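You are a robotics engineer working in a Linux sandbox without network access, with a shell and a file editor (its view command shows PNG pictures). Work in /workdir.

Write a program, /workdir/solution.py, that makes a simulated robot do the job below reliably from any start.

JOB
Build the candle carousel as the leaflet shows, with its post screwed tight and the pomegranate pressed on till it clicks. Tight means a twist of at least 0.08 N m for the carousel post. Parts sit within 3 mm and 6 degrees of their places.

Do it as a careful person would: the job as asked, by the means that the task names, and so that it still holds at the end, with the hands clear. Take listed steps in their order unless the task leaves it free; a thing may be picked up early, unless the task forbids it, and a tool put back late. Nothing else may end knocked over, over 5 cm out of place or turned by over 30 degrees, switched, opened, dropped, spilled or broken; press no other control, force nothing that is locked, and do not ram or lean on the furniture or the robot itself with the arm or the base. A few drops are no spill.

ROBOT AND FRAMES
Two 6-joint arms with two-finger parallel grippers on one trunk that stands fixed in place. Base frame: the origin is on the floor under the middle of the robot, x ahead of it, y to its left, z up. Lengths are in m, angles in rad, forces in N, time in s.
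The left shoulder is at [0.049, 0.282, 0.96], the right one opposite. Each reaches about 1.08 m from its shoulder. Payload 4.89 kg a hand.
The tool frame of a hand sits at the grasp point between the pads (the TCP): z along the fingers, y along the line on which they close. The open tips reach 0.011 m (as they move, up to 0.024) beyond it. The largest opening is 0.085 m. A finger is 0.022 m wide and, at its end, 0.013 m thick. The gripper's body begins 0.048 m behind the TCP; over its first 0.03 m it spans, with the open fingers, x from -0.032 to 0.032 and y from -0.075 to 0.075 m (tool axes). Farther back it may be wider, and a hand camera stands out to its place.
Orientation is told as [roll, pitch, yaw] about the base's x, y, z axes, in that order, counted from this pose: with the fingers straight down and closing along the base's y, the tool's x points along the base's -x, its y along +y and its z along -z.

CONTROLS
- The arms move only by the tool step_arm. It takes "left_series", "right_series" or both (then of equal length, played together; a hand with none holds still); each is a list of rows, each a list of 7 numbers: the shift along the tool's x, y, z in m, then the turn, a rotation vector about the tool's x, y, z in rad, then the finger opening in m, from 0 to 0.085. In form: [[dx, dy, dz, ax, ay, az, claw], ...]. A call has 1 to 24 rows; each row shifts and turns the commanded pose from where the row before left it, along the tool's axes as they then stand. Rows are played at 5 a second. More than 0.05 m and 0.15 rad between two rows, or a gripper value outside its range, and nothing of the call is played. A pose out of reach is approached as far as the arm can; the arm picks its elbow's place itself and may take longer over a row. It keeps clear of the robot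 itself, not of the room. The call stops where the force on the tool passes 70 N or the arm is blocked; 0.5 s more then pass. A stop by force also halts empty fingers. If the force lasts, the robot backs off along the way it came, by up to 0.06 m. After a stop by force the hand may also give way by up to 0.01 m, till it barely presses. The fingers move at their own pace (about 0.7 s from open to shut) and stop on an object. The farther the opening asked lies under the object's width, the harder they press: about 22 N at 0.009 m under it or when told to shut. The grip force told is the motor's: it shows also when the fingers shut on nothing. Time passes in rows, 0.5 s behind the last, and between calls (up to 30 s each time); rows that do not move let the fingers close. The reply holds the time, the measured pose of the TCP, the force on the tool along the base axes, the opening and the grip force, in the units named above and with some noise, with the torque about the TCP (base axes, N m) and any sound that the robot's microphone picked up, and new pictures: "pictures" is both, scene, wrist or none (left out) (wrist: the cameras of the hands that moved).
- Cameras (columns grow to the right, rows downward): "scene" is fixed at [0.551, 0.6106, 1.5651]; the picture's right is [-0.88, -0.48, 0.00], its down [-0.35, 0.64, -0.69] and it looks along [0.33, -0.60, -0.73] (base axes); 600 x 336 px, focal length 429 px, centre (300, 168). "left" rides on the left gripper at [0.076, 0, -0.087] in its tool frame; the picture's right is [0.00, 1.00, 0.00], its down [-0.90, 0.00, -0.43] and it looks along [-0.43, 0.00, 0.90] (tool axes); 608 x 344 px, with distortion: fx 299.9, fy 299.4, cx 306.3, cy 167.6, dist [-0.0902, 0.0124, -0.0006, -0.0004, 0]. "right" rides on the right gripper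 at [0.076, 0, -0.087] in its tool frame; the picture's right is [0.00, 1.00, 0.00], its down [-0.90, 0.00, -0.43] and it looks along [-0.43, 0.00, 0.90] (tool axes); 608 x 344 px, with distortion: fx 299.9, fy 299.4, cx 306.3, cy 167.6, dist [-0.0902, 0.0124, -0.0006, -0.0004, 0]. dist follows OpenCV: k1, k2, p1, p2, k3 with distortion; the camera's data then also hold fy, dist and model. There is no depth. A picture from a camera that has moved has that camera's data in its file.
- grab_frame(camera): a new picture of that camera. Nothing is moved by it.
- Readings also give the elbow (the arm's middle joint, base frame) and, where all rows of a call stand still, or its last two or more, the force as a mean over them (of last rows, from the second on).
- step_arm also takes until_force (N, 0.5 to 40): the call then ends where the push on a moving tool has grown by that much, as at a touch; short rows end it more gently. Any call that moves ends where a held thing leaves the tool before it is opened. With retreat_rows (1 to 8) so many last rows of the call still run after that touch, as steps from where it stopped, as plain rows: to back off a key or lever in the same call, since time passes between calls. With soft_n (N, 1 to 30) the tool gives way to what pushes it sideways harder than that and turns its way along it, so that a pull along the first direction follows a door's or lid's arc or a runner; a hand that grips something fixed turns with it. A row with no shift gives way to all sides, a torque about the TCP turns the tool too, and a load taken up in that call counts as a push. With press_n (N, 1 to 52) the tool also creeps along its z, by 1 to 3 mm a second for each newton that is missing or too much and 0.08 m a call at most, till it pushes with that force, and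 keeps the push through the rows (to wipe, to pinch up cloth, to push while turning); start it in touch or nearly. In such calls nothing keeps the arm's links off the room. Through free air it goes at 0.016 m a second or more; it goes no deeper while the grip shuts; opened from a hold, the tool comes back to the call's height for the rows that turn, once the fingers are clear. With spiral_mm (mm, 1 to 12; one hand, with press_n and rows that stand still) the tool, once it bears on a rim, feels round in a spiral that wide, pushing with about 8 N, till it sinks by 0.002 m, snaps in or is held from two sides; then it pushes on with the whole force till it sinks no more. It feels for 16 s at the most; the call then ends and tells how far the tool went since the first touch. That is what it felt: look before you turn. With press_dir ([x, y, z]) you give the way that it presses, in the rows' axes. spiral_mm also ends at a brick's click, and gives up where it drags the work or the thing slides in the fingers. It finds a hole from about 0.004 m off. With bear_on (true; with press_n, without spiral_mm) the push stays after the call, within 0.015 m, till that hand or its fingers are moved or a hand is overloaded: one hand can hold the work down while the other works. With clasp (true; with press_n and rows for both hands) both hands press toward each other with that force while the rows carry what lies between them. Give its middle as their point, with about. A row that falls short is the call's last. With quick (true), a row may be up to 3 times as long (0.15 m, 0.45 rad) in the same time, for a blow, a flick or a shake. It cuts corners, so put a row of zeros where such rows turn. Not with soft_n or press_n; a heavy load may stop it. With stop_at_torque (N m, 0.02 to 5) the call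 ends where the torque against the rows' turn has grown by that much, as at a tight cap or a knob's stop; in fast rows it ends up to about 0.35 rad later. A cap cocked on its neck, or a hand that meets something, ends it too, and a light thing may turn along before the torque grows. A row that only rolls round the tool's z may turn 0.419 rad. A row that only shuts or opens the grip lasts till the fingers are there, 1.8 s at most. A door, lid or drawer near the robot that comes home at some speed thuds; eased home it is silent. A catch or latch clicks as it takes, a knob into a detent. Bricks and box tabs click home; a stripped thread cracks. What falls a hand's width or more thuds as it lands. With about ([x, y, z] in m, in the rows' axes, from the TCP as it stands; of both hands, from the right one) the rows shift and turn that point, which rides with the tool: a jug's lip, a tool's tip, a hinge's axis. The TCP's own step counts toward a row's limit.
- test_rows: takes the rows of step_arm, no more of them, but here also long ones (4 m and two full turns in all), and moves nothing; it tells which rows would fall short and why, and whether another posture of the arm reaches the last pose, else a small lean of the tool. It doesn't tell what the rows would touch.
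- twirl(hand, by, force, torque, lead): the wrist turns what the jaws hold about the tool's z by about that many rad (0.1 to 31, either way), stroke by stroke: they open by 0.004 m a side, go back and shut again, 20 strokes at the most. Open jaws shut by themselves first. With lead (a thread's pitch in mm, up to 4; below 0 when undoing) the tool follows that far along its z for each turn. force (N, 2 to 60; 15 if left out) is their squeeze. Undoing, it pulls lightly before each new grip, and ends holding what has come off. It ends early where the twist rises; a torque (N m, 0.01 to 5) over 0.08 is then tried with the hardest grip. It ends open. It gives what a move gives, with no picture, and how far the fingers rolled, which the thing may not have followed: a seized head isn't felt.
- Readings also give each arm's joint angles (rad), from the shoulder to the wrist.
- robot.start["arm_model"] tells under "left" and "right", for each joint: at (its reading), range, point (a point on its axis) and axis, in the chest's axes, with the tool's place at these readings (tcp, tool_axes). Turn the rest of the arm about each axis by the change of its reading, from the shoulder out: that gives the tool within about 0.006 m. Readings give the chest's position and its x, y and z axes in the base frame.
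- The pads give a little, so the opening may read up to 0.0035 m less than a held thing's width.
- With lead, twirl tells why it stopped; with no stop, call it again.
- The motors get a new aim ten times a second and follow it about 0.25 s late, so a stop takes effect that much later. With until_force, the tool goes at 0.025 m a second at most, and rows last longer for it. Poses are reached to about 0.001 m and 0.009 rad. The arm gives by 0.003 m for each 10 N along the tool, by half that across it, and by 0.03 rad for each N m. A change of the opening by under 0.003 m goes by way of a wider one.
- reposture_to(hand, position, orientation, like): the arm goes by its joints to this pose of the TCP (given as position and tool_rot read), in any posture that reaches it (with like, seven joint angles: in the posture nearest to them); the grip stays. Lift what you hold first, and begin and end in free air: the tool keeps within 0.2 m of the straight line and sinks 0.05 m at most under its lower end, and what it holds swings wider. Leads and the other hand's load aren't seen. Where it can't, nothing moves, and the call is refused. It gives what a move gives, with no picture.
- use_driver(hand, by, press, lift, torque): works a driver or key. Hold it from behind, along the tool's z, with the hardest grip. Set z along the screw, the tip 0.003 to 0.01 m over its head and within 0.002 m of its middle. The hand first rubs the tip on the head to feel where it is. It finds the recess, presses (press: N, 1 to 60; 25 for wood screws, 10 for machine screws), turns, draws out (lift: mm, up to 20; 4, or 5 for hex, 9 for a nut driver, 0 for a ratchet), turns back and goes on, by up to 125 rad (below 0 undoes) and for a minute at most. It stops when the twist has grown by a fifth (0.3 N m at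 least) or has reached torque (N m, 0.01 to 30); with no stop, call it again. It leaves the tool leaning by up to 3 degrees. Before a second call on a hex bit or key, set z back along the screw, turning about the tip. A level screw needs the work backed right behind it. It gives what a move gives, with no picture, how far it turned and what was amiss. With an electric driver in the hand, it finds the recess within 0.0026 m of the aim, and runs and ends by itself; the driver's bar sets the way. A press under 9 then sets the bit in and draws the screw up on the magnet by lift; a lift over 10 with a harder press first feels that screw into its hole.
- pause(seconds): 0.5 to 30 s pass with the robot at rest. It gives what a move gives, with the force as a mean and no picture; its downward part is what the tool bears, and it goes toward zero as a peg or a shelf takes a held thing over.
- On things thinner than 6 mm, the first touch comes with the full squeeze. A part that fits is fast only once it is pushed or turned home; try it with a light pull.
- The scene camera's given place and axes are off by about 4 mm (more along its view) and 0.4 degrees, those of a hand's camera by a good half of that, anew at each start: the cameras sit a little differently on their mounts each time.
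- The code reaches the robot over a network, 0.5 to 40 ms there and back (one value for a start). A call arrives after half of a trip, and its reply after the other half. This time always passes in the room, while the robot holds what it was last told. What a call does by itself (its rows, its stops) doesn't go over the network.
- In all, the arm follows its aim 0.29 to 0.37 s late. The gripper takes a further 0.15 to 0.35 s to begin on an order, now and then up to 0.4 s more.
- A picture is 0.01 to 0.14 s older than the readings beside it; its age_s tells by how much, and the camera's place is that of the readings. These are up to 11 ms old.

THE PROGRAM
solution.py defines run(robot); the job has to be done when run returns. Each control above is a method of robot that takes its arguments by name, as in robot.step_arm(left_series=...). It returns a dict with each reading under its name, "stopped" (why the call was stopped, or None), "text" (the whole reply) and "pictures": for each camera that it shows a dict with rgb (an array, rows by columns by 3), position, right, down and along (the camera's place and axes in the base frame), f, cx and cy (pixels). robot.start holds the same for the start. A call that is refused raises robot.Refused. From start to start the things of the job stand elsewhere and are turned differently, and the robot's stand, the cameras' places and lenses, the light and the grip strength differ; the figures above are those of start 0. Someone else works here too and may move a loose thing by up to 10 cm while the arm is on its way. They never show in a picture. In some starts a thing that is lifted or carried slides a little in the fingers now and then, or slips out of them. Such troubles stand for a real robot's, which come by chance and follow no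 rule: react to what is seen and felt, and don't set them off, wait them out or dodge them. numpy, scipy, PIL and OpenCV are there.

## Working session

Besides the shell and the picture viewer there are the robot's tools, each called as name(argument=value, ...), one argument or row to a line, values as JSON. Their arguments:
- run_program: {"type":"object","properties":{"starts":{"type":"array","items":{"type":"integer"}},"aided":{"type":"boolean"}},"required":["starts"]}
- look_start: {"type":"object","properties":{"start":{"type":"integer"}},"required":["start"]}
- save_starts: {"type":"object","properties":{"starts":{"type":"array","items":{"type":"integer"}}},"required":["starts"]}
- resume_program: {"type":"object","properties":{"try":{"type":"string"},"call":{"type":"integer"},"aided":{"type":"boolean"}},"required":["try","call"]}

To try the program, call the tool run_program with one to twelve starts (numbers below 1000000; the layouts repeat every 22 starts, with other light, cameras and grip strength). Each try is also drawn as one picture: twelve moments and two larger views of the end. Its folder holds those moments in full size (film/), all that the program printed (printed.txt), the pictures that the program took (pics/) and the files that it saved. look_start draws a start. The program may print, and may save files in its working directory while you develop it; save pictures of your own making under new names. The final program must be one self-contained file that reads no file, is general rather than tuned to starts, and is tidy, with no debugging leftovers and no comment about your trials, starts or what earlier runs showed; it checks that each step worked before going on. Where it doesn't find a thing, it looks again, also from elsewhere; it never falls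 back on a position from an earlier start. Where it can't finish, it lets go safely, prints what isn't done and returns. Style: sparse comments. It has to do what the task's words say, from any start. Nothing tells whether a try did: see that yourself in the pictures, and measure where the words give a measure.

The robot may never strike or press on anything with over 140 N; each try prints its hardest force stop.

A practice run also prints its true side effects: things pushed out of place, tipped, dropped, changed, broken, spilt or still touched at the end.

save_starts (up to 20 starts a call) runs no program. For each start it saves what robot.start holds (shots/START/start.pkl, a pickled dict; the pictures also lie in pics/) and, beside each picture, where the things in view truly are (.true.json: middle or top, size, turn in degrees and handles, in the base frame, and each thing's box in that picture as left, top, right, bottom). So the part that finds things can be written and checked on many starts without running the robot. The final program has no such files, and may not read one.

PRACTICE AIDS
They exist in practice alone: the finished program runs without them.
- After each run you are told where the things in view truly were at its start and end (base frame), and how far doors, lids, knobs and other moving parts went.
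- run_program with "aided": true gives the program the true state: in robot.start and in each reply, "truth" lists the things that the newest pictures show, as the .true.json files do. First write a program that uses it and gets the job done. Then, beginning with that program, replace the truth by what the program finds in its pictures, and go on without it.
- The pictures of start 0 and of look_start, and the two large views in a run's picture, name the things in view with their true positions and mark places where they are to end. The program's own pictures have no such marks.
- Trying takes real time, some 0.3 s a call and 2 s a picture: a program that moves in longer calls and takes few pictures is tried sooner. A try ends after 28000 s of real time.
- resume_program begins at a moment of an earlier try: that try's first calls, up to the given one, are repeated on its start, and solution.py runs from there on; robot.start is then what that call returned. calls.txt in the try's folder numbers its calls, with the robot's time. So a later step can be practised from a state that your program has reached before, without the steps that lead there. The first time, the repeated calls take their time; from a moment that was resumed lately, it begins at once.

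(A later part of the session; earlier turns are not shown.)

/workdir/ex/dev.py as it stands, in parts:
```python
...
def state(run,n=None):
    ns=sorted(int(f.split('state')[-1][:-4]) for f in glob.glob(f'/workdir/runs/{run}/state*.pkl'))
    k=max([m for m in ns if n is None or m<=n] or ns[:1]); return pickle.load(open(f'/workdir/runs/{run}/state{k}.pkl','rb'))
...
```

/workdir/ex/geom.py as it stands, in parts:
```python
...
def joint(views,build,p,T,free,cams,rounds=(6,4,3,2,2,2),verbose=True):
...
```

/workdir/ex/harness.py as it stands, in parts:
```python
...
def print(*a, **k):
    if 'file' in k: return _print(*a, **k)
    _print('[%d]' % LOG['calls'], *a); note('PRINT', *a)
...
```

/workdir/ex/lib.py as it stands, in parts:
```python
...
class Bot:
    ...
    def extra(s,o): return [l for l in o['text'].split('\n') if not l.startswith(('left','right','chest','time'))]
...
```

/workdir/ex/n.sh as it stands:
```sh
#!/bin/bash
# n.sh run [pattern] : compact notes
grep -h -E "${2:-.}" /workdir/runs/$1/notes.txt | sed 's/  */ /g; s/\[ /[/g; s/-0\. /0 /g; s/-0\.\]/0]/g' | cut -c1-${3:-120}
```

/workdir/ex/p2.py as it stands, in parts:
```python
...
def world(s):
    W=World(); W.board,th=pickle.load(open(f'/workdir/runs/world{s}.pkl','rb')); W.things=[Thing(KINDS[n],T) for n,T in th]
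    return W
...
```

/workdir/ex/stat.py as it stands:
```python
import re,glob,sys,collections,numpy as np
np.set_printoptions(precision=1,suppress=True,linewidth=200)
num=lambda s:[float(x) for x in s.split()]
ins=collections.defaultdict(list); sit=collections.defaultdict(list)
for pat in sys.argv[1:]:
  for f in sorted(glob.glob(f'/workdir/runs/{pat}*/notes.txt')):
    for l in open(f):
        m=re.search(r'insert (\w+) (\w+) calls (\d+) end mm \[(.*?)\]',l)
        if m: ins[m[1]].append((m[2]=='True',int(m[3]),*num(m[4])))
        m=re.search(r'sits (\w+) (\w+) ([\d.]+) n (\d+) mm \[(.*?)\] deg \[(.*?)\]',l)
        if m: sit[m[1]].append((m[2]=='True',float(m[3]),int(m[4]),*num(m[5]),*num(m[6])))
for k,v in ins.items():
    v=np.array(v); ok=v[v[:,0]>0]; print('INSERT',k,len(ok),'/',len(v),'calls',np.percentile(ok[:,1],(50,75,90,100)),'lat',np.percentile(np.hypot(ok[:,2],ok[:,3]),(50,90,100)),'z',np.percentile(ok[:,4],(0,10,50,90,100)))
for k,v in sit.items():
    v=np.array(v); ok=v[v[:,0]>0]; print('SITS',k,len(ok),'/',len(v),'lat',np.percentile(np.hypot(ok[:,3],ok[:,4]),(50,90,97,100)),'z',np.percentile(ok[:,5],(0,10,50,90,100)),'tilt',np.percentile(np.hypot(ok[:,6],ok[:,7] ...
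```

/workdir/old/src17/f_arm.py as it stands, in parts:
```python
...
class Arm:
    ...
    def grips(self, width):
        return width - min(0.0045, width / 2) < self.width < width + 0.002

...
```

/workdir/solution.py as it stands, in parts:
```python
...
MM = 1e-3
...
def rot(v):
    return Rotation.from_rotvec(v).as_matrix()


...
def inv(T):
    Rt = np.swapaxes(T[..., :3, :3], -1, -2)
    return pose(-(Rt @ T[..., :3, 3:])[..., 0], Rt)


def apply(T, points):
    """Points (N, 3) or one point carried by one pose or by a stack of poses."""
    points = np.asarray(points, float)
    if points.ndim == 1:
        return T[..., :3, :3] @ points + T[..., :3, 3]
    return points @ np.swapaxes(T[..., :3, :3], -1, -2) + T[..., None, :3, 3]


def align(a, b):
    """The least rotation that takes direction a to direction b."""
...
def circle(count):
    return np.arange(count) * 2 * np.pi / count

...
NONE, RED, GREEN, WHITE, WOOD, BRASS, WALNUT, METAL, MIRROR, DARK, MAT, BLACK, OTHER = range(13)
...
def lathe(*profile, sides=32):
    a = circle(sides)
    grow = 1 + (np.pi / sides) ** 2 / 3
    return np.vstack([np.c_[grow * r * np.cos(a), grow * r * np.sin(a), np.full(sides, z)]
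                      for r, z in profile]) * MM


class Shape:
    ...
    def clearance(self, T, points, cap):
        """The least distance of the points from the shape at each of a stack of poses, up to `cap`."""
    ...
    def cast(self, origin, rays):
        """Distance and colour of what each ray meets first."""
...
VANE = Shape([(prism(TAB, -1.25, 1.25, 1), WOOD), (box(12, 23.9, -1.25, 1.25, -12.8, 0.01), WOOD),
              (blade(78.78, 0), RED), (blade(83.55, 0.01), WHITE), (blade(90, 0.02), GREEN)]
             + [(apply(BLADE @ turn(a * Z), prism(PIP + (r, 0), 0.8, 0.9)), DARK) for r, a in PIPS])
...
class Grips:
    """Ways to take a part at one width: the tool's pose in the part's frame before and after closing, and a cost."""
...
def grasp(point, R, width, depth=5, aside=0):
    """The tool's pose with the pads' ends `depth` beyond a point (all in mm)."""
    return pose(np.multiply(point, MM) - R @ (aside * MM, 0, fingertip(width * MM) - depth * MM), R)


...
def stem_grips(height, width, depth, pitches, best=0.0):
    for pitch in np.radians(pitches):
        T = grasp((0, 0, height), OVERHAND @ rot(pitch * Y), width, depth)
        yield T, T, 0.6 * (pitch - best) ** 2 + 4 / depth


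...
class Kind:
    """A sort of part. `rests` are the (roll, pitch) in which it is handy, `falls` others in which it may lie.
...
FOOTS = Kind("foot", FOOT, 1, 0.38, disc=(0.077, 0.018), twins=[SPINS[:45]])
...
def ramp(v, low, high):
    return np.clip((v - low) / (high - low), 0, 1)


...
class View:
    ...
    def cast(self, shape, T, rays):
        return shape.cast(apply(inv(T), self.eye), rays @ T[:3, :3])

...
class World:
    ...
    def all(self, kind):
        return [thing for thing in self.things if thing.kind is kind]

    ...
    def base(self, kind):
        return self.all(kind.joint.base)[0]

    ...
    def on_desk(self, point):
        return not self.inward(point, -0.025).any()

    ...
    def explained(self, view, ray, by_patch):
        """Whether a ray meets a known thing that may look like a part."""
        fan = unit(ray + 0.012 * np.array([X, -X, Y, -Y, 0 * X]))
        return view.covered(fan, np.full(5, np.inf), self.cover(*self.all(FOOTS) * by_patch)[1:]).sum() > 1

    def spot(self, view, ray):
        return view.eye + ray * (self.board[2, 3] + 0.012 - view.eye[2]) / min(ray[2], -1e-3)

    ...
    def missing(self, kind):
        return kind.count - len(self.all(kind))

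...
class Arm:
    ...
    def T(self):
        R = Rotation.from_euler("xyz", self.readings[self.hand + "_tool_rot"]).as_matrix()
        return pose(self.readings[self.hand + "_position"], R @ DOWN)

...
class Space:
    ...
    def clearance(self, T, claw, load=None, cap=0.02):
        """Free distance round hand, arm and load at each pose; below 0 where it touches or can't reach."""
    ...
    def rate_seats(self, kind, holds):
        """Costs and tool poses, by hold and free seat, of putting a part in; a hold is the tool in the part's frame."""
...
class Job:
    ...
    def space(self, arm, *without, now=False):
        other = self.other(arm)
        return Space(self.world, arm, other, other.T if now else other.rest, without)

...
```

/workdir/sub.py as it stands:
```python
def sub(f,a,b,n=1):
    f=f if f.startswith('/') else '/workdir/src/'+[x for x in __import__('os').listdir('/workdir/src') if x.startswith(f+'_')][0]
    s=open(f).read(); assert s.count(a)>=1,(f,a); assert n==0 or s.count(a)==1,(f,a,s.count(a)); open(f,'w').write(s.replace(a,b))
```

```bash
cd /workdir; python - <<'E'
from sub import sub
sub('c','''    pad = [(-11, tip - 37.5), (11, tip - 37.5)] + [
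        (s * (11 - corner + corner * np.cos(a)), tip - corner + corner * np.sin(a)) for a in circle(12)[:4] for s in (1, -1)]
    finger = [(h + 6.5, tip - 37.5), (h + 13, tip - 37.5), (h + 13, tip - 11), (h + 10.5, tip - 7.3), (h + 6.5, tip - 7.3)]
''','''    root, arc = tip - 37.5, corner * (heading(circle(12)[:4])[:, :2] - 1)
    pad = [(-11, root), (11, root)] + [(s * (11 + x), tip + y) for x, y in arc for s in (1, -1)]
    finger = [(h + 6.5, root), (h + 13, root), (h + 13, tip - 11), (h + 10.5, tip - 7.3), (h + 6.5, tip - 7.3)]
''')
sub('g','''def heading(angle):
    return np.stack([np.cos(angle), np.sin(angle), 0 * angle], -1)


''','')
sub('a','''    return np.arange(count) * 2 * np.pi / count

def''','''    return np.arange(count) * 2 * np.pi / count


def heading(angle):
    return np.stack([np.cos(angle), np.sin(angle), 0 * angle], -1)


def''')
sub('c','''              (lathe((8, 122.3), (8, 125), sides=20), BRASS), (lathe((2.4, 124), (2.4, 153), (0.5, 156.4), sides=10), METAL)])''',
'''              (lathe((8, 122.3), (8, 125), sides=20), BRASS),
              (lathe((2.4, 124), (2.4, 153), (0.5, 156.4), sides=10), METAL)])''')
sub('c','''                (lathe((6.45, 0), (6.55, 9), (4.6, 23), sides=16), BRASS), (lathe((2.5, 44), (4.35, 52.1), sides=8), RED)])
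RINGS = 51 * MM * np.c_[np.cos(circle(4) + np.pi / 4), np.sin(circle(4) + np.pi / 4), np.zeros(4)]''',
'''                (lathe((6.45, 0), (6.55, 9), (4.6, 23), sides=16), BRASS),
                (lathe((2.5, 44), (4.35, 52.1), sides=8), RED)])
RINGS = 51 * MM * heading(circle(4) + np.pi / 4)''')
sub('d','''    ways = [grasp(apply(frame, np.multiply(point, MM)) / MM, frame[:3, :3] @ align(Y, sign * line) @ rot(pitch * Y), width)
''','''    ways = [frame @ grasp(point, align(Y, sign * line) @ rot(pitch * Y), width)
''')
sub('d','''             grips=Grips(16, 10, stem_grips(110, 16, 14, range(-30, 31, 15)), stem_grips(110, 16, 5, (-60, -45, 45, 60))),
''','''             grips=Grips(16, 10, stem_grips(110, 16, 14, range(-30, 31, 15)),
                         stem_grips(110, 16, 5, (-60, -45, 45, 60))),
''')
sub('d','''VANES = Kind("vane", VANE, 6, 0.77, [(-23, 14), (-23, 14), (-22, 5), (0, 4)], [(135, 0), (154, 16), (-81, -15), (-105, -18)],
''','''VANES = Kind("vane", VANE, 6, 0.77, [(-23, 14), (-23, 14), (-22, 5), (0, 4)],
             falls=[(135, 0), (154, 16), (-81, -15), (-105, -18)],
''')
sub('e','''    maps[MAT] = ramp(a + b, 0.16, 0.06) * ramp(a + b, -0.35, -0.25) * ramp(np.abs(a), 0.22, 0.14) * ramp(light, 3.9, 4.4)
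''','''    maps[MAT] = ramp(warm, 0.16, 0.06) * ramp(warm, -0.35, -0.25) * ramp(np.abs(a), 0.22, 0.14) * ramp(light, 3.9, 4.4)
''')
sub('e','''    light = log.max(-1)
''','''    light, warm = log.max(-1), a + b
''')
sub('e','ramp(a + b, 0.13, 0.27)','ramp(warm, 0.13, 0.27)')
sub('f','''        return [self.spot(view, ray) for ray in rays if self.on_desk(self.spot(view, ray)) and not self.explained(view, ray, True)]
''','''        spots = [self.spot(view, ray) for ray in rays if not self.explained(view, ray, True)]
        return list(filter(self.on_desk, spots))
''')
sub('f','''        bases = [base for base in self.things if kind.joint and base.kind is kind.joint.base and (base.base or base.kind is FOOTS)]
''','''        bases = [base for base in self.all(kind.joint and kind.joint.base) if base.base or base.kind is FOOTS]
''')
sub('f','''            if not self.missing(kind) or not self.on_desk(spot) or (kind is not FOOTS and self.explained(view, ray, by_patch)):
                continue
            if sum(k is kind and np.linalg.norm(spot - s) < 0.015 for k, s in failed) > 2:
                continue
''','''            if not self.missing(kind) or sum(k is kind and np.linalg.norm(spot - s) < 0.015 for k, s in examined) > 2:
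                continue
            if not self.on_desk(spot) or (kind is not FOOTS and self.explained(view, ray, by_patch)):
                continue
''')
sub('f','        failed = []\n','        examined = []\n')
sub('f','failed.append((kind, spot))','examined.append((kind, spot))')
sub('h','''            if self.clearance(T[k:k + 1], self.arm.claw, self.arm.load)[0] > 0.019 and not any(
                    shape.cast(apply(inv(P), eye), sight[k:k + 1] @ P[:3, :3])[0] < distance - 0.04 for shape, P in cover):
                yield T[k]
''','''            reaches = (shape.cast(apply(inv(P), eye), sight[k:k + 1] @ P[:3, :3])[0][0] for shape, P in cover)
            if self.clearance(T[k:k + 1], self.arm.claw, self.arm.load)[0] > 0.019 and min(reaches) >= distance - 0.04:
                yield T[k]
''')
sub('i','''                cost[which] += self.space(arm, thing, self.world.base(kind)).rate_seats(kind, grips.after[which])[0].min(1)
''','''                space = self.space(arm, thing, self.world.base(kind))
                cost[which] += space.rate_seats(kind, grips.after[which])[0].min(1)
''')
sub('i','''        foot = self.world.all(FOOTS)[0]
        loose = sorted((t for t in self.world.all(kind) if not t.base), key=lambda t: np.linalg.norm(t.centre - foot.centre))
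''','''        loose = [thing for thing in self.world.all(kind) if not thing.base]
        loose.sort(key=lambda thing: np.linalg.norm(thing.centre - self.world.foot.centre))
''')
sub('i','self.world.all(FOOTS)[0]','self.world.foot',0)
sub('f','''    def built(self):''','''    @property
    def foot(self):
        return self.all(FOOTS)[0]

    def built(self):''')
sub('i','''"""Measures how the part sits in the fingers, in whose plane it may slide and swing; `felt`: its height is known."""''',
'''"""Measures how the part has slid and swung between the pads; with `felt`, its height is known from a touch."""''')
sub('i','''"""Lowers the held part into its seat; where it lands on the rim, it is lifted, seen anew and tried a little aside."""''',
'''"""Lowers the held part into its seat; if it lands on the rim, it is lifted, seen anew and tried aside."""''')
sub('d','''    """A part at a pose: loose, `held` (its pose in the tool's frame), or in seat number `seat` of `base`."""''',
'''    """A part at a pose: loose, `held` (its pose in the tool's frame), or in seat number `seat` of `base`.

    `tries` counts the attempts at its next step, `tried` those with each grip."""''')
E
cat > make.sh <<'E'
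#!/bin/bash
# make.sh [final] | make.sh dev [state.pkl] [extra.py]
cd /workdir
python - <<'P'
import glob
open('solution.py','w').write('\n\n\n'.join(open(f).read().strip('\n') for f in sorted(glob.glob('src/[a-y]_*.py')))+'\n')
P
if [ "$1" != final ]; then cat ex/harness.py >> solution.py
 if [ -n "$2" ] && [ "$2" != - ]; then echo "RESUME='$2'" >> solution.py; fi
 if [ -n "$3" ]; then cat $3 >> solution.py; fi
fi
python -m py_compile solution.py
E
./make.sh final; awk 'length>120 {print FILENAME": "FNR": "length}' solution.py
cat > ex/unused.py <<'E'
import ast,re,collections
s=open('/workdir/solution.py').read(); t=ast.parse(s)
use=collections.Counter()
for n in ast.walk(t):
    if isinstance(n,ast.Name) and isinstance(n.ctx,ast.Load): use[n.id]+=1
    if isinstance(n,ast.Attribute) and isinstance(n.ctx,ast.Load): use[n.attr]+=1
for n in ast.walk(t):
    names=[]
    if isinstance(n,(ast.FunctionDef,ast.ClassDef)): names=[n.name]
    if isinstance(n,ast.Name) and isinstance(n.ctx,ast.Store): names=[n.id]
    if isinstance(n,ast.Attribute) and isinstance(n.ctx,ast.Store): names=[n.attr]
    if isinstance(n,ast.alias): names=[n.asname or n.name]
    for m in names:
        if not use[m] and not m.startswith('_'): print('unused',m,getattr(n,'lineno',0))
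    if isinstance(n,ast.FunctionDef):
        loads={x.id for x in ast.walk(n) if isinstance(x,ast.Name) and isinstance(x.ctx,ast.Load)}
        for x in ast.walk(n):
            m=x.id if isinstance(x,ast.Name) and isinstance(x.ctx,ast.Store) else x.arg if isinstance(x,ast.arg) else None
            if m and m not in loads and m!='_' and m!='self': print('unused local',n.name,m)
E
python ex/unused.py; wc -l solution.py
python - <<'E'
import glob,numpy as np
def ld(d):
    g={}
    for f in sorted(glob.glob(d+'/[a-y]_*.py')): exec(open(f).read(),g)
    return g
a,b=ld('old/src21'),ld('src')
print(np.abs(a['gripper'](85.2,5.1).corners-b['gripper'](85.2,5.1).corners).max(), np.abs(a['FOOT'].corners-b['FOOT'].corners).max(), [np.abs(x.before-y.before).max() for x,y in zip(a['VANES'].spares,b['VANES'].spares)])
E
```

```text
unused run 1766
unused local clearance colour
1774 solution.py
1.734723475976807e-18 0.0 [np.float64(0.0), np.float64(1.1102230246251565e-16), np.float64(0.0)]
```

```bash
cd /workdir; python - <<'E'
from sub import sub
sub('b','for (corners, colour, *parent), planes in zip','for (corners, _, *parent), planes in zip')
E
./make.sh dev
```

```text
(no output)
```

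run_program(
  starts=[14,15,16,17,19,20],
)

```text
start 14: the program ran to its end; ended at 819 s after 306 calls; force stops 0; side effects: none; picture: runs/022_start14/film.png
truly, at the start (base frame, m): red tealight middle [0.893, -0.029, 0.751], turned 4.0 degrees; red tealight middle [0.911, 0.342, 0.751], turned 157.0 degrees; red tealight middle [1.003, -0.243, 0.742], turned 98.0 degrees; red tealight middle [0.855, -0.189, 0.751], turned -114.0 degrees; slotted wooden hub middle [0.899, 0.107, 0.748], turned -104.0 degrees; melon vane middle [0.709, 0.354, 0.743], turned -112.0 degrees; melon vane middle [0.745, 0.246, 0.759], turned 90.0 degrees; melon vane middle [0.798, 0.344, 0.748], turned -178.0 degrees; melon vane middle [0.635, -0.121, 0.747], turned -116.0 degrees; melon vane middle [0.762, -0.29, 0.748], turned 6.0 degrees; melon vane middle [0.819, -0.092, 0.748], turned -176.0 degrees; carousel post middle [0.895, 0.03, 0.817], turned 0.0 degrees; pomegranate finial middle [0.702, 0.175, 0.765], turned 19.0 degrees; marble carousel foot middle [0.73, 0.03, 0.753], turned -90.0 degrees; carousel board middle [0.785, 0.03, 0.746], turned -90.0 degrees
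truly, at the end (base frame, m): red tealight middle [0.694, 0.066, 0.769], turned 40.0 degrees; red tealight middle [0.768, 0.065, 0.769], turned 85.0 degrees; red tealight middle [0.766, -0.006, 0.769], turned 170.0 degrees; red tealight middle [0.694, -0.006, 0.769], turned -113.0 degrees; slotted wooden hub middle [0.73, 0.03, 0.891], turned -106.0 degrees; melon vane middle [0.716, -0.019, 0.903], turned -106.0 degrees; melon vane middle [0.745, 0.079, 0.903], turned 74.0 degrees; melon vane middle [0.695, 0.068, 0.903], turned 134.0 degrees; melon vane middle [0.765, -0.008, 0.903], turned -46.0 degrees; melon vane middle [0.781, 0.042, 0.903], turned 14.0 degrees; melon vane middle [0.68, 0.019, 0.903], turned -167.0 degrees; carousel post middle [0.73, 0.03, 0.835], turned 5.0 degrees; pomegranate finial middle [0.73, 0.03, 0.929], turned 83.0 degrees
[306] The carousel is built.
[306] cpu 129 s, time 819.0

start 15: the program ran to its end; ended at 772 s after 272 calls; force stops 0; side effects: none; picture: runs/022_start15/film.png
truly, at the start (base frame, m): red tealight middle [0.765, 0.21, 0.751], turned -50.0 degrees; red tealight middle [0.691, 0.274, 0.751], turned -51.0 degrees; red tealight middle [0.959, -0.266, 0.751], turned -141.0 degrees; red tealight middle [0.965, -0.349, 0.751], turned -8.0 degrees; slotted wooden hub middle [1.033, 0.317, 0.739], turned 141.0 degrees; melon vane middle [0.68, 0.156, 0.743], turned -71.0 degrees; melon vane middle [0.826, 0.324, 0.744], turned 96.0 degrees; melon vane middle [0.918, 0.156, 0.748], turned -172.0 degrees; melon vane middle [0.724, -0.273, 0.748], turned 88.0 degrees; melon vane middle [0.795, -0.236, 0.759], turned -90.0 degrees; melon vane middle [0.86, -0.236, 0.759], turned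 -90.0 degrees; carousel post middle [0.945, -0.02, 0.817], turned 0.0 degrees; pomegranate finial middle [0.828, -0.343, 0.765], turned 139.0 degrees; marble carousel foot middle [0.78, -0.02, 0.753], turned -90.0 degrees; carousel board middle [0.835, -0.02, 0.746], turned -90.0 degrees
truly, at the end (base frame, m): red tealight middle [0.742, -0.055, 0.769], turned -2.0 degrees; red tealight middle [0.815, -0.056, 0.769], turned -40.0 degrees; red tealight middle [0.742, 0.016, 0.769], turned -145.0 degrees; red tealight middle [0.815, 0.016, 0.769], turned -49.0 degrees; slotted wooden hub middle [0.779, -0.02, 0.891], turned 131.0 degrees; melon vane middle [0.728, -0.029, 0.903], turned -169.0 degrees; melon vane middle [0.829, -0.01, 0.903], turned 11.0 degrees; melon vane middle [0.795, 0.029, 0.903], turned 71.0 degrees; melon vane middle [0.745, 0.019, 0.903], turned 131.0 degrees; melon vane middle [0.812, -0.059, 0.903], turned -49.0 degrees; melon vane middle [0.762, -0.068, 0.903], turned -109.0 degrees; carousel post middle [0.779, -0.02, 0.835], turned 0.0 degrees; pomegranate finial middle [0.779, -0.02, 0.929], turned 162.0 degrees
[272] The carousel is built.
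[272] cpu 128 s, time 772.1

start 16: the program ran to its end; ended at 776 s after 270 calls; force stops 0; side effects: none; picture: runs/022_start16/film.png
truly, at the start (base frame, m): red tealight middle [0.953, 0.28, 0.747], turned -109.0 degrees; red tealight middle [0.9, -0.121, 0.751], turned 64.0 degrees; red tealight middle [0.899, -0.413, 0.751], turned 13.0 degrees; red tealight middle [0.876, -0.189, 0.751], turned -8.0 degrees; slotted wooden hub middle [0.893, 0.016, 0.748], turned -81.0 degrees; melon vane middle [0.767, 0.238, 0.748], turned -5.0 degrees; melon vane middle [0.885, 0.23, 0.748], turned -86.0 degrees; melon vane middle [0.72, 0.081, 0.754], turned 5.0 degrees; melon vane middle [0.633, -0.354, 0.743], turned 49.0 degrees; melon vane middle [0.77, -0.399, 0.743], turned 48.0 degrees; melon vane middle [0.694, -0.191, 0.748], turned 3.0 degrees; carousel post middle [0.895, -0.07, 0.817], turned 0.0 degrees; pomegranate finial middle [1.038, -0.352, 0.756], turned 47.0 degrees; marble carousel foot middle [0.73, -0.07, 0.753], turned -90.0 degrees; carousel board middle [0.785, -0.07, 0.746], turned -90.0 degrees
truly, at the end (base frame, m): red tealight middle [0.766, -0.033, 0.769], turned 160.0 degrees; red tealight middle [0.694, -0.106, 0.769], turned -12.0 degrees; red tealight middle [0.767, -0.105, 0.769], turned 66.0 degrees; red tealight middle [0.694, -0.034, 0.769], turned -16.0 degrees; slotted wooden hub middle [0.73, -0.07, 0.891], turned -86.0 degrees; melon vane middle [0.687, -0.099, 0.903], turned -146.0 degrees; melon vane middle [0.776, -0.093, 0.903], turned -26.0 degrees; melon vane middle [0.684, -0.047, 0.903], turned 154.0 degrees; melon vane middle [0.773, -0.042, 0.903], turned 34.0 degrees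; melon vane middle [0.727, -0.019, 0.903], turned 94.0 degrees; melon vane middle [0.733, -0.121, 0.903], turned -86.0 degrees; carousel post middle [0.73, -0.07, 0.835], turned -1.0 degrees; pomegranate finial middle [0.73, -0.07, 0.929], turned 28.0 degrees
[183] a vane slipped out of the fingers
[231] a vane slipped out of the fingers
[270] The carousel is built.
[270] cpu 129 s, time 776.1

start 17: the program ran to its end; ended at 799 s after 294 calls; force stops 0; side effects: none; picture: runs/022_start17/film.png
truly, at the start (base frame, m): red tealight middle [0.808, 0.144, 0.751], turned -16.0 degrees; red tealight middle [0.816, 0.328, 0.751], turned -8.0 degrees; red tealight middle [0.662, -0.099, 0.751], turned 173.0 degrees; red tealight middle [0.95, -0.325, 0.747], turned 143.0 degrees; slotted wooden hub middle [0.73, 0.154, 0.748], turned -106.0 degrees; melon vane middle [0.694, 0.328, 0.748], turned 19.0 degrees; melon vane middle [0.92, 0.377, 0.743], turned -141.0 degrees; melon vane middle [0.81, 0.246, 0.759], turned 90.0 degrees; melon vane middle [0.745, -0.305, 0.746], turned -149.0 degrees; melon vane middle [0.745, -0.186, 0.759], turned -90.0 degrees; melon vane middle [0.823, -0.165, 0.757], turned 72.0 degrees; carousel post middle [0.895, 0.03, 0.817], turned 0.0 degrees; pomegranate finial middle [0.842, -0.313, 0.765], turned -74.0 degrees; marble carousel foot middle [0.73, 0.03, 0.753], turned -90.0 degrees; carousel board middle [0.785, 0.03, 0.746], turned -90.0 degrees
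truly, at the end (base frame, m): red tealight middle [0.766, 0.065, 0.769], turned -5.0 degrees; red tealight middle [0.693, 0.067, 0.769], turned -58.0 degrees; red tealight middle [0.766, -0.006, 0.769], turned -149.0 degrees; red tealight middle [0.694, -0.006, 0.769], turned -156.0 degrees; slotted wooden hub middle [0.73, 0.03, 0.891], turned -127.0 degrees; melon vane middle [0.781, 0.024, 0.903], turned -7.0 degrees; melon vane middle [0.7, -0.011, 0.903], turned -127.0 degrees; melon vane middle [0.762, 0.071, 0.903], turned 53.0 degrees; melon vane middle [0.71, 0.078, 0.903], turned 113.0 degrees; melon vane middle [0.679, 0.037, 0.903], turned 173.0 degrees; melon vane middle [0.75, -0.017, 0.903], turned -67.0 degrees; carousel post middle [0.73, 0.03, 0.835], turned 8.0 degrees; pomegranate finial middle [0.73, 0.03, 0.929], turned -43.0 degrees
[294] The carousel is built.
[294] cpu 131 s, time 799.2

start 19: the program ran to its end; ended at 727 s after 249 calls; force stops 0; side effects: none; picture: runs/022_start19/film.png
truly, at the start (base frame, m): red tealight middle [0.674, 0.275, 0.751], turned 33.0 degrees; red tealight middle [0.931, 0.198, 0.751], turned 118.0 degrees; red tealight middle [0.811, -0.353, 0.751], turned 176.0 degrees; red tealight middle [0.95, -0.323, 0.748], turned 51.0 degrees; slotted wooden hub middle [0.95, 0.305, 0.746], turned -133.0 degrees; melon vane middle [0.814, 0.27, 0.748], turned 98.0 degrees; melon vane middle [0.85, -0.087, 0.748], turned -97.0 degrees; melon vane middle [0.746, 0.101, 0.748], turned -176.0 degrees; melon vane middle [0.68, -0.236, 0.759], turned -90.0 degrees; melon vane middle [0.706, -0.32, 0.748], turned 178.0 degrees; melon vane middle [0.814, -0.247, 0.754], turned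 62.0 degrees; carousel post middle [0.895, -0.02, 0.817], turned 0.0 degrees; pomegranate finial middle [0.632, -0.163, 0.765], turned 139.0 degrees; marble carousel foot middle [0.73, -0.02, 0.753], turned -90.0 degrees; carousel board middle [0.785, -0.02, 0.746], turned -90.0 degrees
truly, at the end (base frame, m): red tealight middle [0.766, 0.016, 0.769], turned 29.0 degrees; red tealight middle [0.693, 0.016, 0.769], turned 123.0 degrees; red tealight middle [0.766, -0.056, 0.769], turned -176.0 degrees; red tealight middle [0.693, -0.056, 0.769], turned 67.0 degrees; slotted wooden hub middle [0.73, -0.02, 0.891], turned -162.0 degrees; melon vane middle [0.741, 0.03, 0.903], turned 78.0 degrees; melon vane middle [0.68, -0.036, 0.903], turned -162.0 degrees; melon vane middle [0.779, -0.005, 0.903], turned 18.0 degrees; melon vane middle [0.718, -0.07, 0.903], turned -102.0 degrees; melon vane middle [0.767, -0.055, 0.903], turned -42.0 degrees; melon vane middle [0.692, 0.015, 0.903], turned 138.0 degrees; carousel post middle [0.73, -0.02, 0.835], turned -8.0 degrees; pomegranate finial middle [0.73, -0.02, 0.929], turned 118.0 degrees
[249] The carousel is built.
[249] cpu 129 s, time 726.9

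start 20: the program ran to its end; ended at 785 s after 273 calls; force stops 0; side effects: none; picture: runs/022_start20/film.png
truly, at the start (base frame, m): red tealight middle [0.89, 0.228, 0.751], turned 4.0 degrees; red tealight middle [0.711, 0.241, 0.751], turned 66.0 degrees; red tealight middle [0.899, -0.06, 0.751], turned -1.0 degrees; red tealight middle [0.696, -0.296, 0.751], turned 139.0 degrees; slotted wooden hub middle [0.987, 0.277, 0.739], turned 74.0 degrees; melon vane middle [0.625, 0.123, 0.743], turned 52.0 degrees; melon vane middle [0.909, 0.344, 0.743], turned -111.0 degrees; melon vane middle [0.853, 0.104, 0.748], turned -165.0 degrees; melon vane middle [0.8, -0.363, 0.743], turned 14.0 degrees; melon vane middle [0.907, -0.195, 0.748], turned 146.0 degrees; melon vane middle [0.81, -0.236, 0.759], turned -90.0 degrees; carousel post middle [0.895, -0.02, 0.817], turned 0.0 degrees; pomegranate finial middle [0.617, 0.042, 0.756], turned -94.0 degrees; marble carousel foot middle [0.73, -0.02, 0.753], turned -90.0 degrees; carousel board middle [0.785, -0.02, 0.746], turned -90.0 degrees
truly, at the end (base frame, m): red tealight middle [0.765, -0.056, 0.769], turned 83.0 degrees; red tealight middle [0.766, 0.015, 0.769], turned 69.0 degrees; red tealight middle [0.694, -0.056, 0.769], turned 80.0 degrees; red tealight middle [0.694, 0.016, 0.769], turned -174.0 degrees; slotted wooden hub middle [0.73, -0.02, 0.891], turned 55.0 degrees; melon vane middle [0.709, 0.027, 0.903], turned 115.0 degrees; melon vane middle [0.76, 0.022, 0.903], turned 55.0 degrees; melon vane middle [0.7, -0.062, 0.903], turned -125.0 degrees; melon vane middle [0.751, -0.067, 0.903], turned -65.0 degrees; melon vane middle [0.679, -0.014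, 0.903], turned 175.0 degrees; melon vane middle [0.781, -0.025, 0.903], turned -5.0 degrees; carousel post middle [0.73, -0.02, 0.835], turned 14.0 degrees; pomegranate finial middle [0.73, -0.02, 0.929], turned -153.0 degrees
[140] a vane slipped out of the fingers
[273] The carousel is built.
[273] cpu 142 s, time 785.4
```

View /workdir/runs/022_start16/film.png

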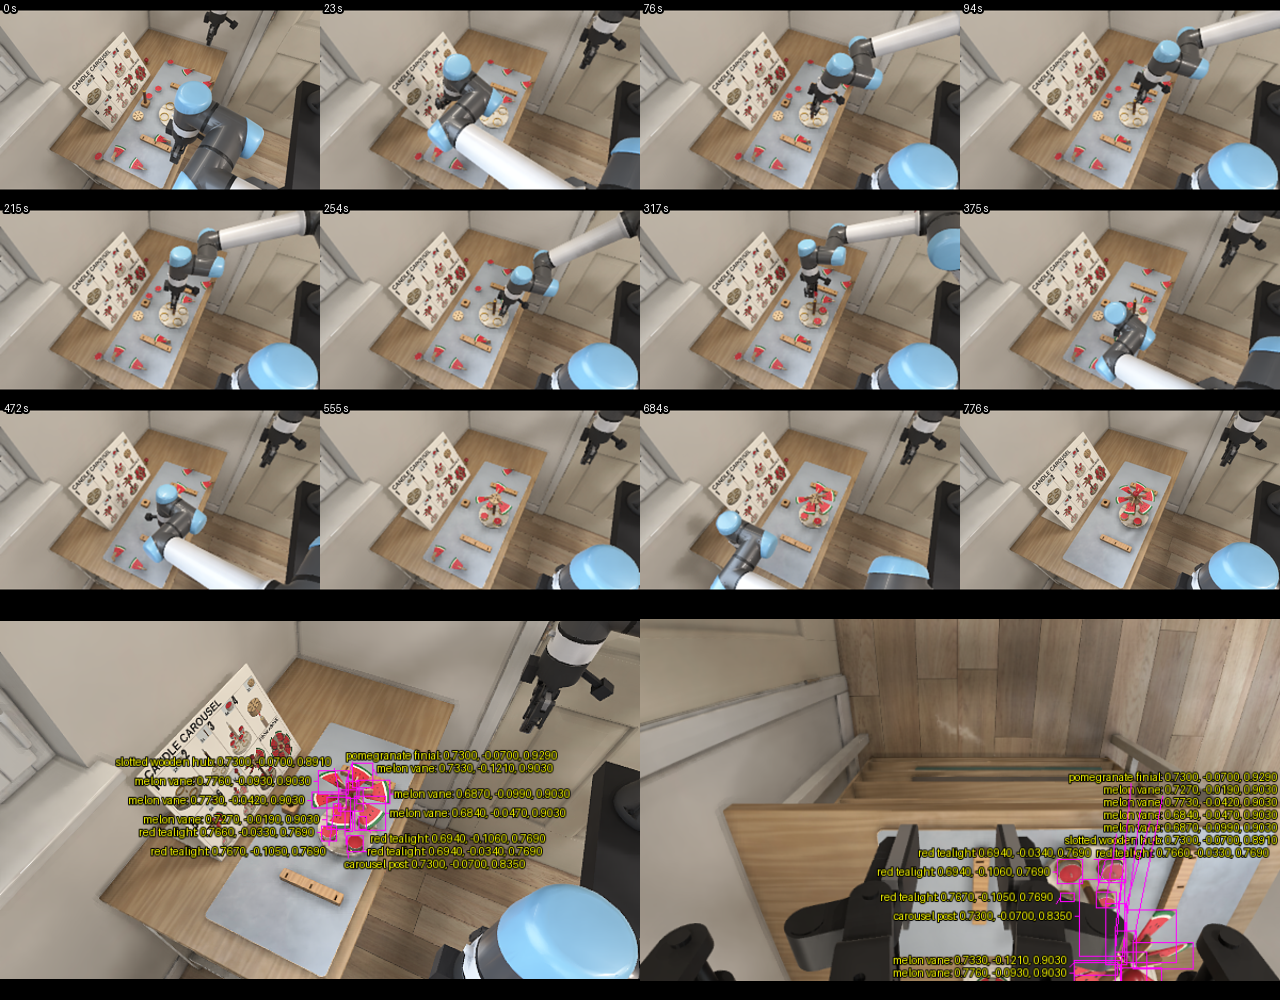

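```bash
cd /workdir; python ex/stat.py 022; for s in 14 15 16 17 19 20; do echo == $s; ex/n.sh 022_start$s 'PRINT|False|found|lay_down|look_around|heard: [^sc]' 100 | grep -v "track hub False" | head -20; done
```

```text
INSERT post 6 / 6 calls [ 6.  9. 12. 14.] lat [0.5 0.6 0.6] z [4.  4.  4.2 4.4 4.5]
INSERT tealight 24 / 24 calls [ 6.  6.  6. 20.] lat [0.5 0.9 1.3] z [-0.3 -0.2 -0.   0.5  1.7]
INSERT hub 6 / 6 calls [ 6.   6.   9.5 13. ] lat [0.5 1.6 1.6] z [-0.3 -0.2 -0.2 -0.1 -0.1]
INSERT vane 36 / 36 calls [ 6.  6. 10. 15.] lat [0.5 0.9 1.3] z [-1.6 -1.1 -0.6  0.2  1.9]
INSERT pomegranate 6 / 6 calls [5.5 6.  6.  6. ] lat [0.4 0.7 0.7] z [-0.3 -0.3 -0.1  0.1  0.1]
SITS post 12 / 12 lat [0.5 1.3 1.7 1.9] z [-0.9 -0.8 -0.2  0.4  0.8] tilt [0.2 0.6 0.7]
SITS tealight 27 / 27 lat [0.6 1.  1.4 2.3] z [-0.6 -0.5 -0.2  0.6  1. ] tilt [0.5 4.7 6.6]
SITS hub 6 / 6 lat [0.7 1.6 2.2 2.5] z [-1.  -0.8 -0.6  0.   0.5] tilt [0.6 0.7 0.8]
SITS vane 72 / 72 lat [1.5 2.9 3.5 4.3] z [-1.6 -1.1 -0.3  0.4  1.3] tilt [1.2 2.4 6.6]
SITS pomegranate 12 / 12 lat [0.4 0.8 0.8 0.9] z [-1.2 -0.7 -0.5 -0.3 -0.2] tilt [0.7 1.2 1.4]
== 14
[15] found foot [0.73 0.03 0.753] tilt 0 merit 1.31
[15] found post [0.895 0.03 0.817] tilt 0 merit 1.17
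[15] found vane [0.746 0.247 0.76 ] tilt 3 merit 1.03
[15] found vane [0.798 0.344 0.749] tilt 26 merit 1.01
[15] found vane [0.819 -0.092 0.749] tilt 28 merit 1.08
[15] found vane [0.709 0.354 0.743] tilt 23 merit 1.13
[15] found vane [0.635 -0.121 0.747] tilt 19 merit 1.03
[15] found vane [0.763 -0.29 0.748] tilt 27 merit 0.93
[15] found tealight [0.855 -0.189 0.747] tilt 0 merit 1.09
[15] found tealight [0.893 -0.029 0.747] tilt 0 merit 1.11
[15] found tealight [0.911 0.342 0.747] tilt 0 merit 1.07
[15] found pomegranate [0.702 0.175 0.765] tilt 0 merit 1.16
[15] found tealight [1.003 -0.243 0.738] tilt 0 merit 1.01
[15] found hub [0.899 0.107 0.748] tilt 0 merit 1.05
[306] PRINT The carousel is built.
[306] PRINT cpu 129 s, time 819.0
== 15
[272] PRINT The carousel is built.
[272] PRINT cpu 128 s, time 772.1
== 16
[182] heard: thud
[183] PRINT a vane slipped out of the fingers
[183] look_around ['vane'] 1
[185] found vane [0.792 0.131 0.758] tilt 39 merit 0.99
[231] PRINT a vane slipped out of the fingers
[231] look_around ['vane'] 1
[232] found vane [0.888 0.236 0.75 ] tilt 27 merit 1.06
[270] PRINT The carousel is built.
[270] PRINT cpu 129 s, time 776.1
== 17
[12] found foot [0.73 0.03 0.753] tilt 0 merit 1.33
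[12] found post [0.895 0.03 0.817] tilt 0 merit 1.13
[12] found vane [0.745 -0.187 0.76 ] tilt 5 merit 1.09
[12] found vane [0.92 0.377 0.744] tilt 24 merit 1.09
[12] found vane [0.823 -0.165 0.758] tilt 3 merit 1.05
[12] found vane [0.745 -0.305 0.746] tilt 41 merit 1.02
[12] found vane [0.694 0.328 0.749] tilt 28 merit 0.97
[12] found vane [0.811 0.247 0.76 ] tilt 4 merit 1.06
[12] found tealight [0.815 0.328 0.747] tilt 0 merit 0.99
[12] found pomegranate [0.842 -0.313 0.765] tilt 0 merit 1.28
[12] found tealight [0.662 -0.099 0.747] tilt 0 merit 1.06
[12] found tealight [0.807 0.144 0.747] tilt 0 merit 1.03
[12] found tealight [0.949 -0.324 0.744] tilt 19 merit 1.10
[12] found hub [0.73 0.154 0.748] tilt 0 merit 1.05
[294] PRINT The carousel is built.
[294] PRINT cpu 131 s, time 799.2
== 19
[249] PRINT The carousel is built.
[249] PRINT cpu 129 s, time 726.9
== 20
[140] PRINT a vane slipped out of the fingers
[140] look_around ['vane'] 1
[141] found vane [0.825 0.075 0.762] tilt 27 merit 0.79
[143] refit vane False offset 0.0 tilt 27
[143] found vane [0.833 0.075 0.748] tilt 28 merit 1.08
[273] PRINT The carousel is built.
[273] PRINT cpu 142 s, time 785.4
```

```bash
cd /workdir; grep -h twirl runs/022_start*/moves.txt | cut -c1-330 | head -14; sed -n '176,186p;226,232p' runs/022_start16/moves.txt | cut -c1-200; sed -n '134,141p' runs/022_start20/moves.txt | cut -c1-200;  grep -h twirl runs/022_start14/calls.txt | head -3
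```

```text
42 twirl left 0 {'by': 12.0, 'force': 15.0, 'torque': 0.12, 'lead': 1.0} t 159.1 [0.7298, 0.0298, 0.8842] F [0.0, -0.7, -0.3] w 0.0235 
43 twirl left 0 {'by': 12.0, 'force': 15.0, 'torque': 0.12, 'lead': 1.0} t 210.0 [0.73, 0.0298, 0.8828] F [1.1, -0.6, -0.6] w 0.0235 
44 twirl left 0 {'by': 12.0, 'force': 15.0, 'torque': 0.12, 'lead': 1.0} t 232.4 [0.7297, 0.0299, 0.8827] F [0.3, -0.3, 0.3] w 0.0235 the twist at the wrist rose to the torque asked for
31 twirl left 0 {'by': 12.0, 'force': 15.0, 'torque': 0.12, 'lead': 1.0} t 140.6 [0.7795, -0.0198, 0.8834] F [1.1, 0.2, 0.7] w 0.0243 
32 twirl left 0 {'by': 12.0, 'force': 15.0, 'torque': 0.12, 'lead': 1.0} t 190.7 [0.7797, -0.0202, 0.8814] F [0.5, 0.5, 0.9] w 0.0249 
33 twirl left 0 {'by': 12.0, 'force': 15.0, 'torque': 0.12, 'lead': 1.0} t 212.9 [0.7801, -0.0203, 0.8809] F [0.0, -0.4, -0.2] w 0.0242 the twist at the wrist rose to the torque asked for
32 twirl right 0 {'by': 12.0, 'force': 15.0, 'torque': 0.12, 'lead': 1.0} t 142.6 [0.7299, -0.0703, 0.8837] F [0.3, 0.0, -0.7] w 0.0245 
33 twirl right 0 {'by': 12.0, 'force': 15.0, 'torque': 0.12, 'lead': 1.0} t 192.5 [0.7296, -0.0699, 0.8813] F [0.4, 0.1, 0.1] w 0.0245 
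34 twirl right 0 {'by': 12.0, 'force': 15.0, 'torque': 0.12, 'lead': 1.0} t 214.6 [0.7297, -0.0699, 0.881] F [0.3, -0.5, -0.1] w 0.0245 the twist at the wrist rose to the torque asked for
39 twirl left 0 {'by': 12.0, 'force': 15.0, 'torque': 0.12, 'lead': 1.0} t 152.3 [0.73, 0.0304, 0.8841] F [-0.1, 0.4, -0.1] w 0.0249 
40 twirl left 0 {'by': 12.0, 'force': 15.0, 'torque': 0.12, 'lead': 1.0} t 203.1 [0.7297, 0.0303, 0.8835] F [0.2, -1.2, 1.0] w 0.0249 
41 twirl left 0 {'by': 12.0, 'force': 15.0, 'torque': 0.12, 'lead': 1.0} t 225.3 [0.7296, 0.0302, 0.8835] F [0.7, 0.2, 0.1] w 0.0249 the twist at the wrist rose to the torque asked for
29 twirl left 0 {'by': 12.0, 'force': 15.0, 'torque': 0.12, 'lead': 1.0} t 145.4 [0.7298, -0.0201, 0.8826] F [-0.4, -0.8, 0.0] w 0.0244 
30 twirl left 0 {'by': 12.0, 'force': 15.0, 'torque': 0.12, 'lead': 1.0} t 187.2 [0.7292, -0.0198, 0.8812] F [0.1, -0.6, -0.6] w 0.0244 
176 step_arm left 6 {'until_force': 4} t 560.1 [0.7617, 0.2633, 0.8093] F [0.3, 0.0, 0.8] w 0.0145 
177 step_arm left 9 {'until_force': 3} t 562.5 [0.754, 0.2518, 0.7822] F [-0.9, 0.0, 0.9] w 0.0145 
178 step_arm left 4 {'until_force': 3} t 564.0 [0.7537, 0.2527, 0.7826] F [-0.6, 0.1, -1.3] w 0.0145 
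179 step_arm left 2 {} t 565.4 [0.7537, 0.2527, 0.7826] F [-0.1, 0.3, 0.0] w 0.0023 
180 step_arm left 3 {'until_force': 12} t 566.6 [0.7539, 0.2527, 0.791] F [-0.1, -0.4, 0.4] w 0.0023 
181 step_arm left 4 {} t 568.1 [0.7537, 0.2527, 0.8204] F [0.6, -0.2, -1.2] w 0.0023 
182 step_arm left 18 {'pictures': 'wrist'} t 571.8 [0.7811, 0.0459, 0.9813] F [0.7, 0.7, -0.2] w 0.0001 stopped in row 14 (left hand): the held thing left the tool; the commanded pose is now the measu
183 step_arm left 2 {} t 573.2 [0.7804, 0.0452, 0.9819] F [0.5, -0.3, 0.6] w 0.008 
184 step_arm left 5 {'pictures': 'wrist'} t 575.0 [0.7804, 0.0824, 0.8854] F [-0.1, 0.2, 0.3] w 0.008 
185 step_arm left 5 {'pictures': 'wrist'} t 577.6 [0.8045, 0.1912, 0.884] F [0.0, 0.6, -0.1] w 0.008 
186 step_arm left 24 {} t 584.7 [0.7874, 0.1667, 0.8478] F [0.1, 0.2, -0.5] w 0.0148 
226 step_arm left 9 {'until_force': 3} t 678.1 [0.8867, 0.2489, 0.784] F [-0.6, -0.5, 0.2] w 0.0148 
227 step_arm left 4 {'until_force': 3} t 679.6 [0.8878, 0.2493, 0.7842] F [0.1, 0.6, 0.1] w 0.0148 
228 step_arm left 2 {} t 681.0 [0.8873, 0.2494, 0.785] F [-2.5, 1.2, 4.4] w 0.0032 
229 step_arm left 3 {'until_force': 12} t 682.2 [0.8881, 0.2494, 0.7916] F [-0.2, 0.2, 1.4] w 0.0025 
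230 step_arm left 4 {} t 684.2 [0.888, 0.2494, 0.8211] F [-0.2, -0.5, 0.8] w 0.0001 stopped in row 4 (left hand): the held thing left the tool; the commanded pose is now the measured one
231 step_arm left 2 {} t 685.6 [0.8881, 0.2494, 0.8211] F [0.2, -0.8, -0.5] w 0.0082 
232 step_arm left 4 {'pictures': 'wrist'} t 687.1 [0.8874, 0.2132, 0.8861] F [0.3, -0.4, 0.3] w 0.0082 
134 step_arm left 6 {'until_force': 4} t 449.7 [0.8724, 0.0927, 0.8118] F [0.5, -0.2, -0.4] w 0.0154 
135 step_arm left 9 {'until_force': 3} t 452.1 [0.8755, 0.1003, 0.7841] F [0.4, 0.0, -1.3] w 0.0154 
136 step_arm left 2 {} t 453.6 [0.8761, 0.1009, 0.7848] F [0.6, 0.3, 2.0] w 0.0027 
137 step_arm left 3 {'until_force': 12} t 454.8 [0.8757, 0.1008, 0.7913] F [-0.7, -0.1, -0.3] w 0.0023 
138 step_arm left 4 {} t 456.2 [0.8752, 0.1008, 0.8215] F [-0.2, 0.8, -0.3] w 0.0023 
139 step_arm left 8 {'pictures': 'wrist'} t 458.4 [0.7381, 0.0416, 0.9612] F [2.0, 0.2, -0.6] w 0.0002 stopped in row 8 (left hand): the held thing left the tool; the commanded pose is now the measure
140 step_arm left 2 {} t 459.9 [0.7374, 0.0406, 0.9627] F [-0.5, 0.1, 0.3] w 0.0081 
141 step_arm left 8 {'pictures': 'wrist'} t 462.3 [0.7632, 0.078, 0.8736] F [-0.6, -0.3, -0.7] w 0.0081 
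42 159.1 s twirl
43 210.0 s twirl
44 232.4 s twirl
```

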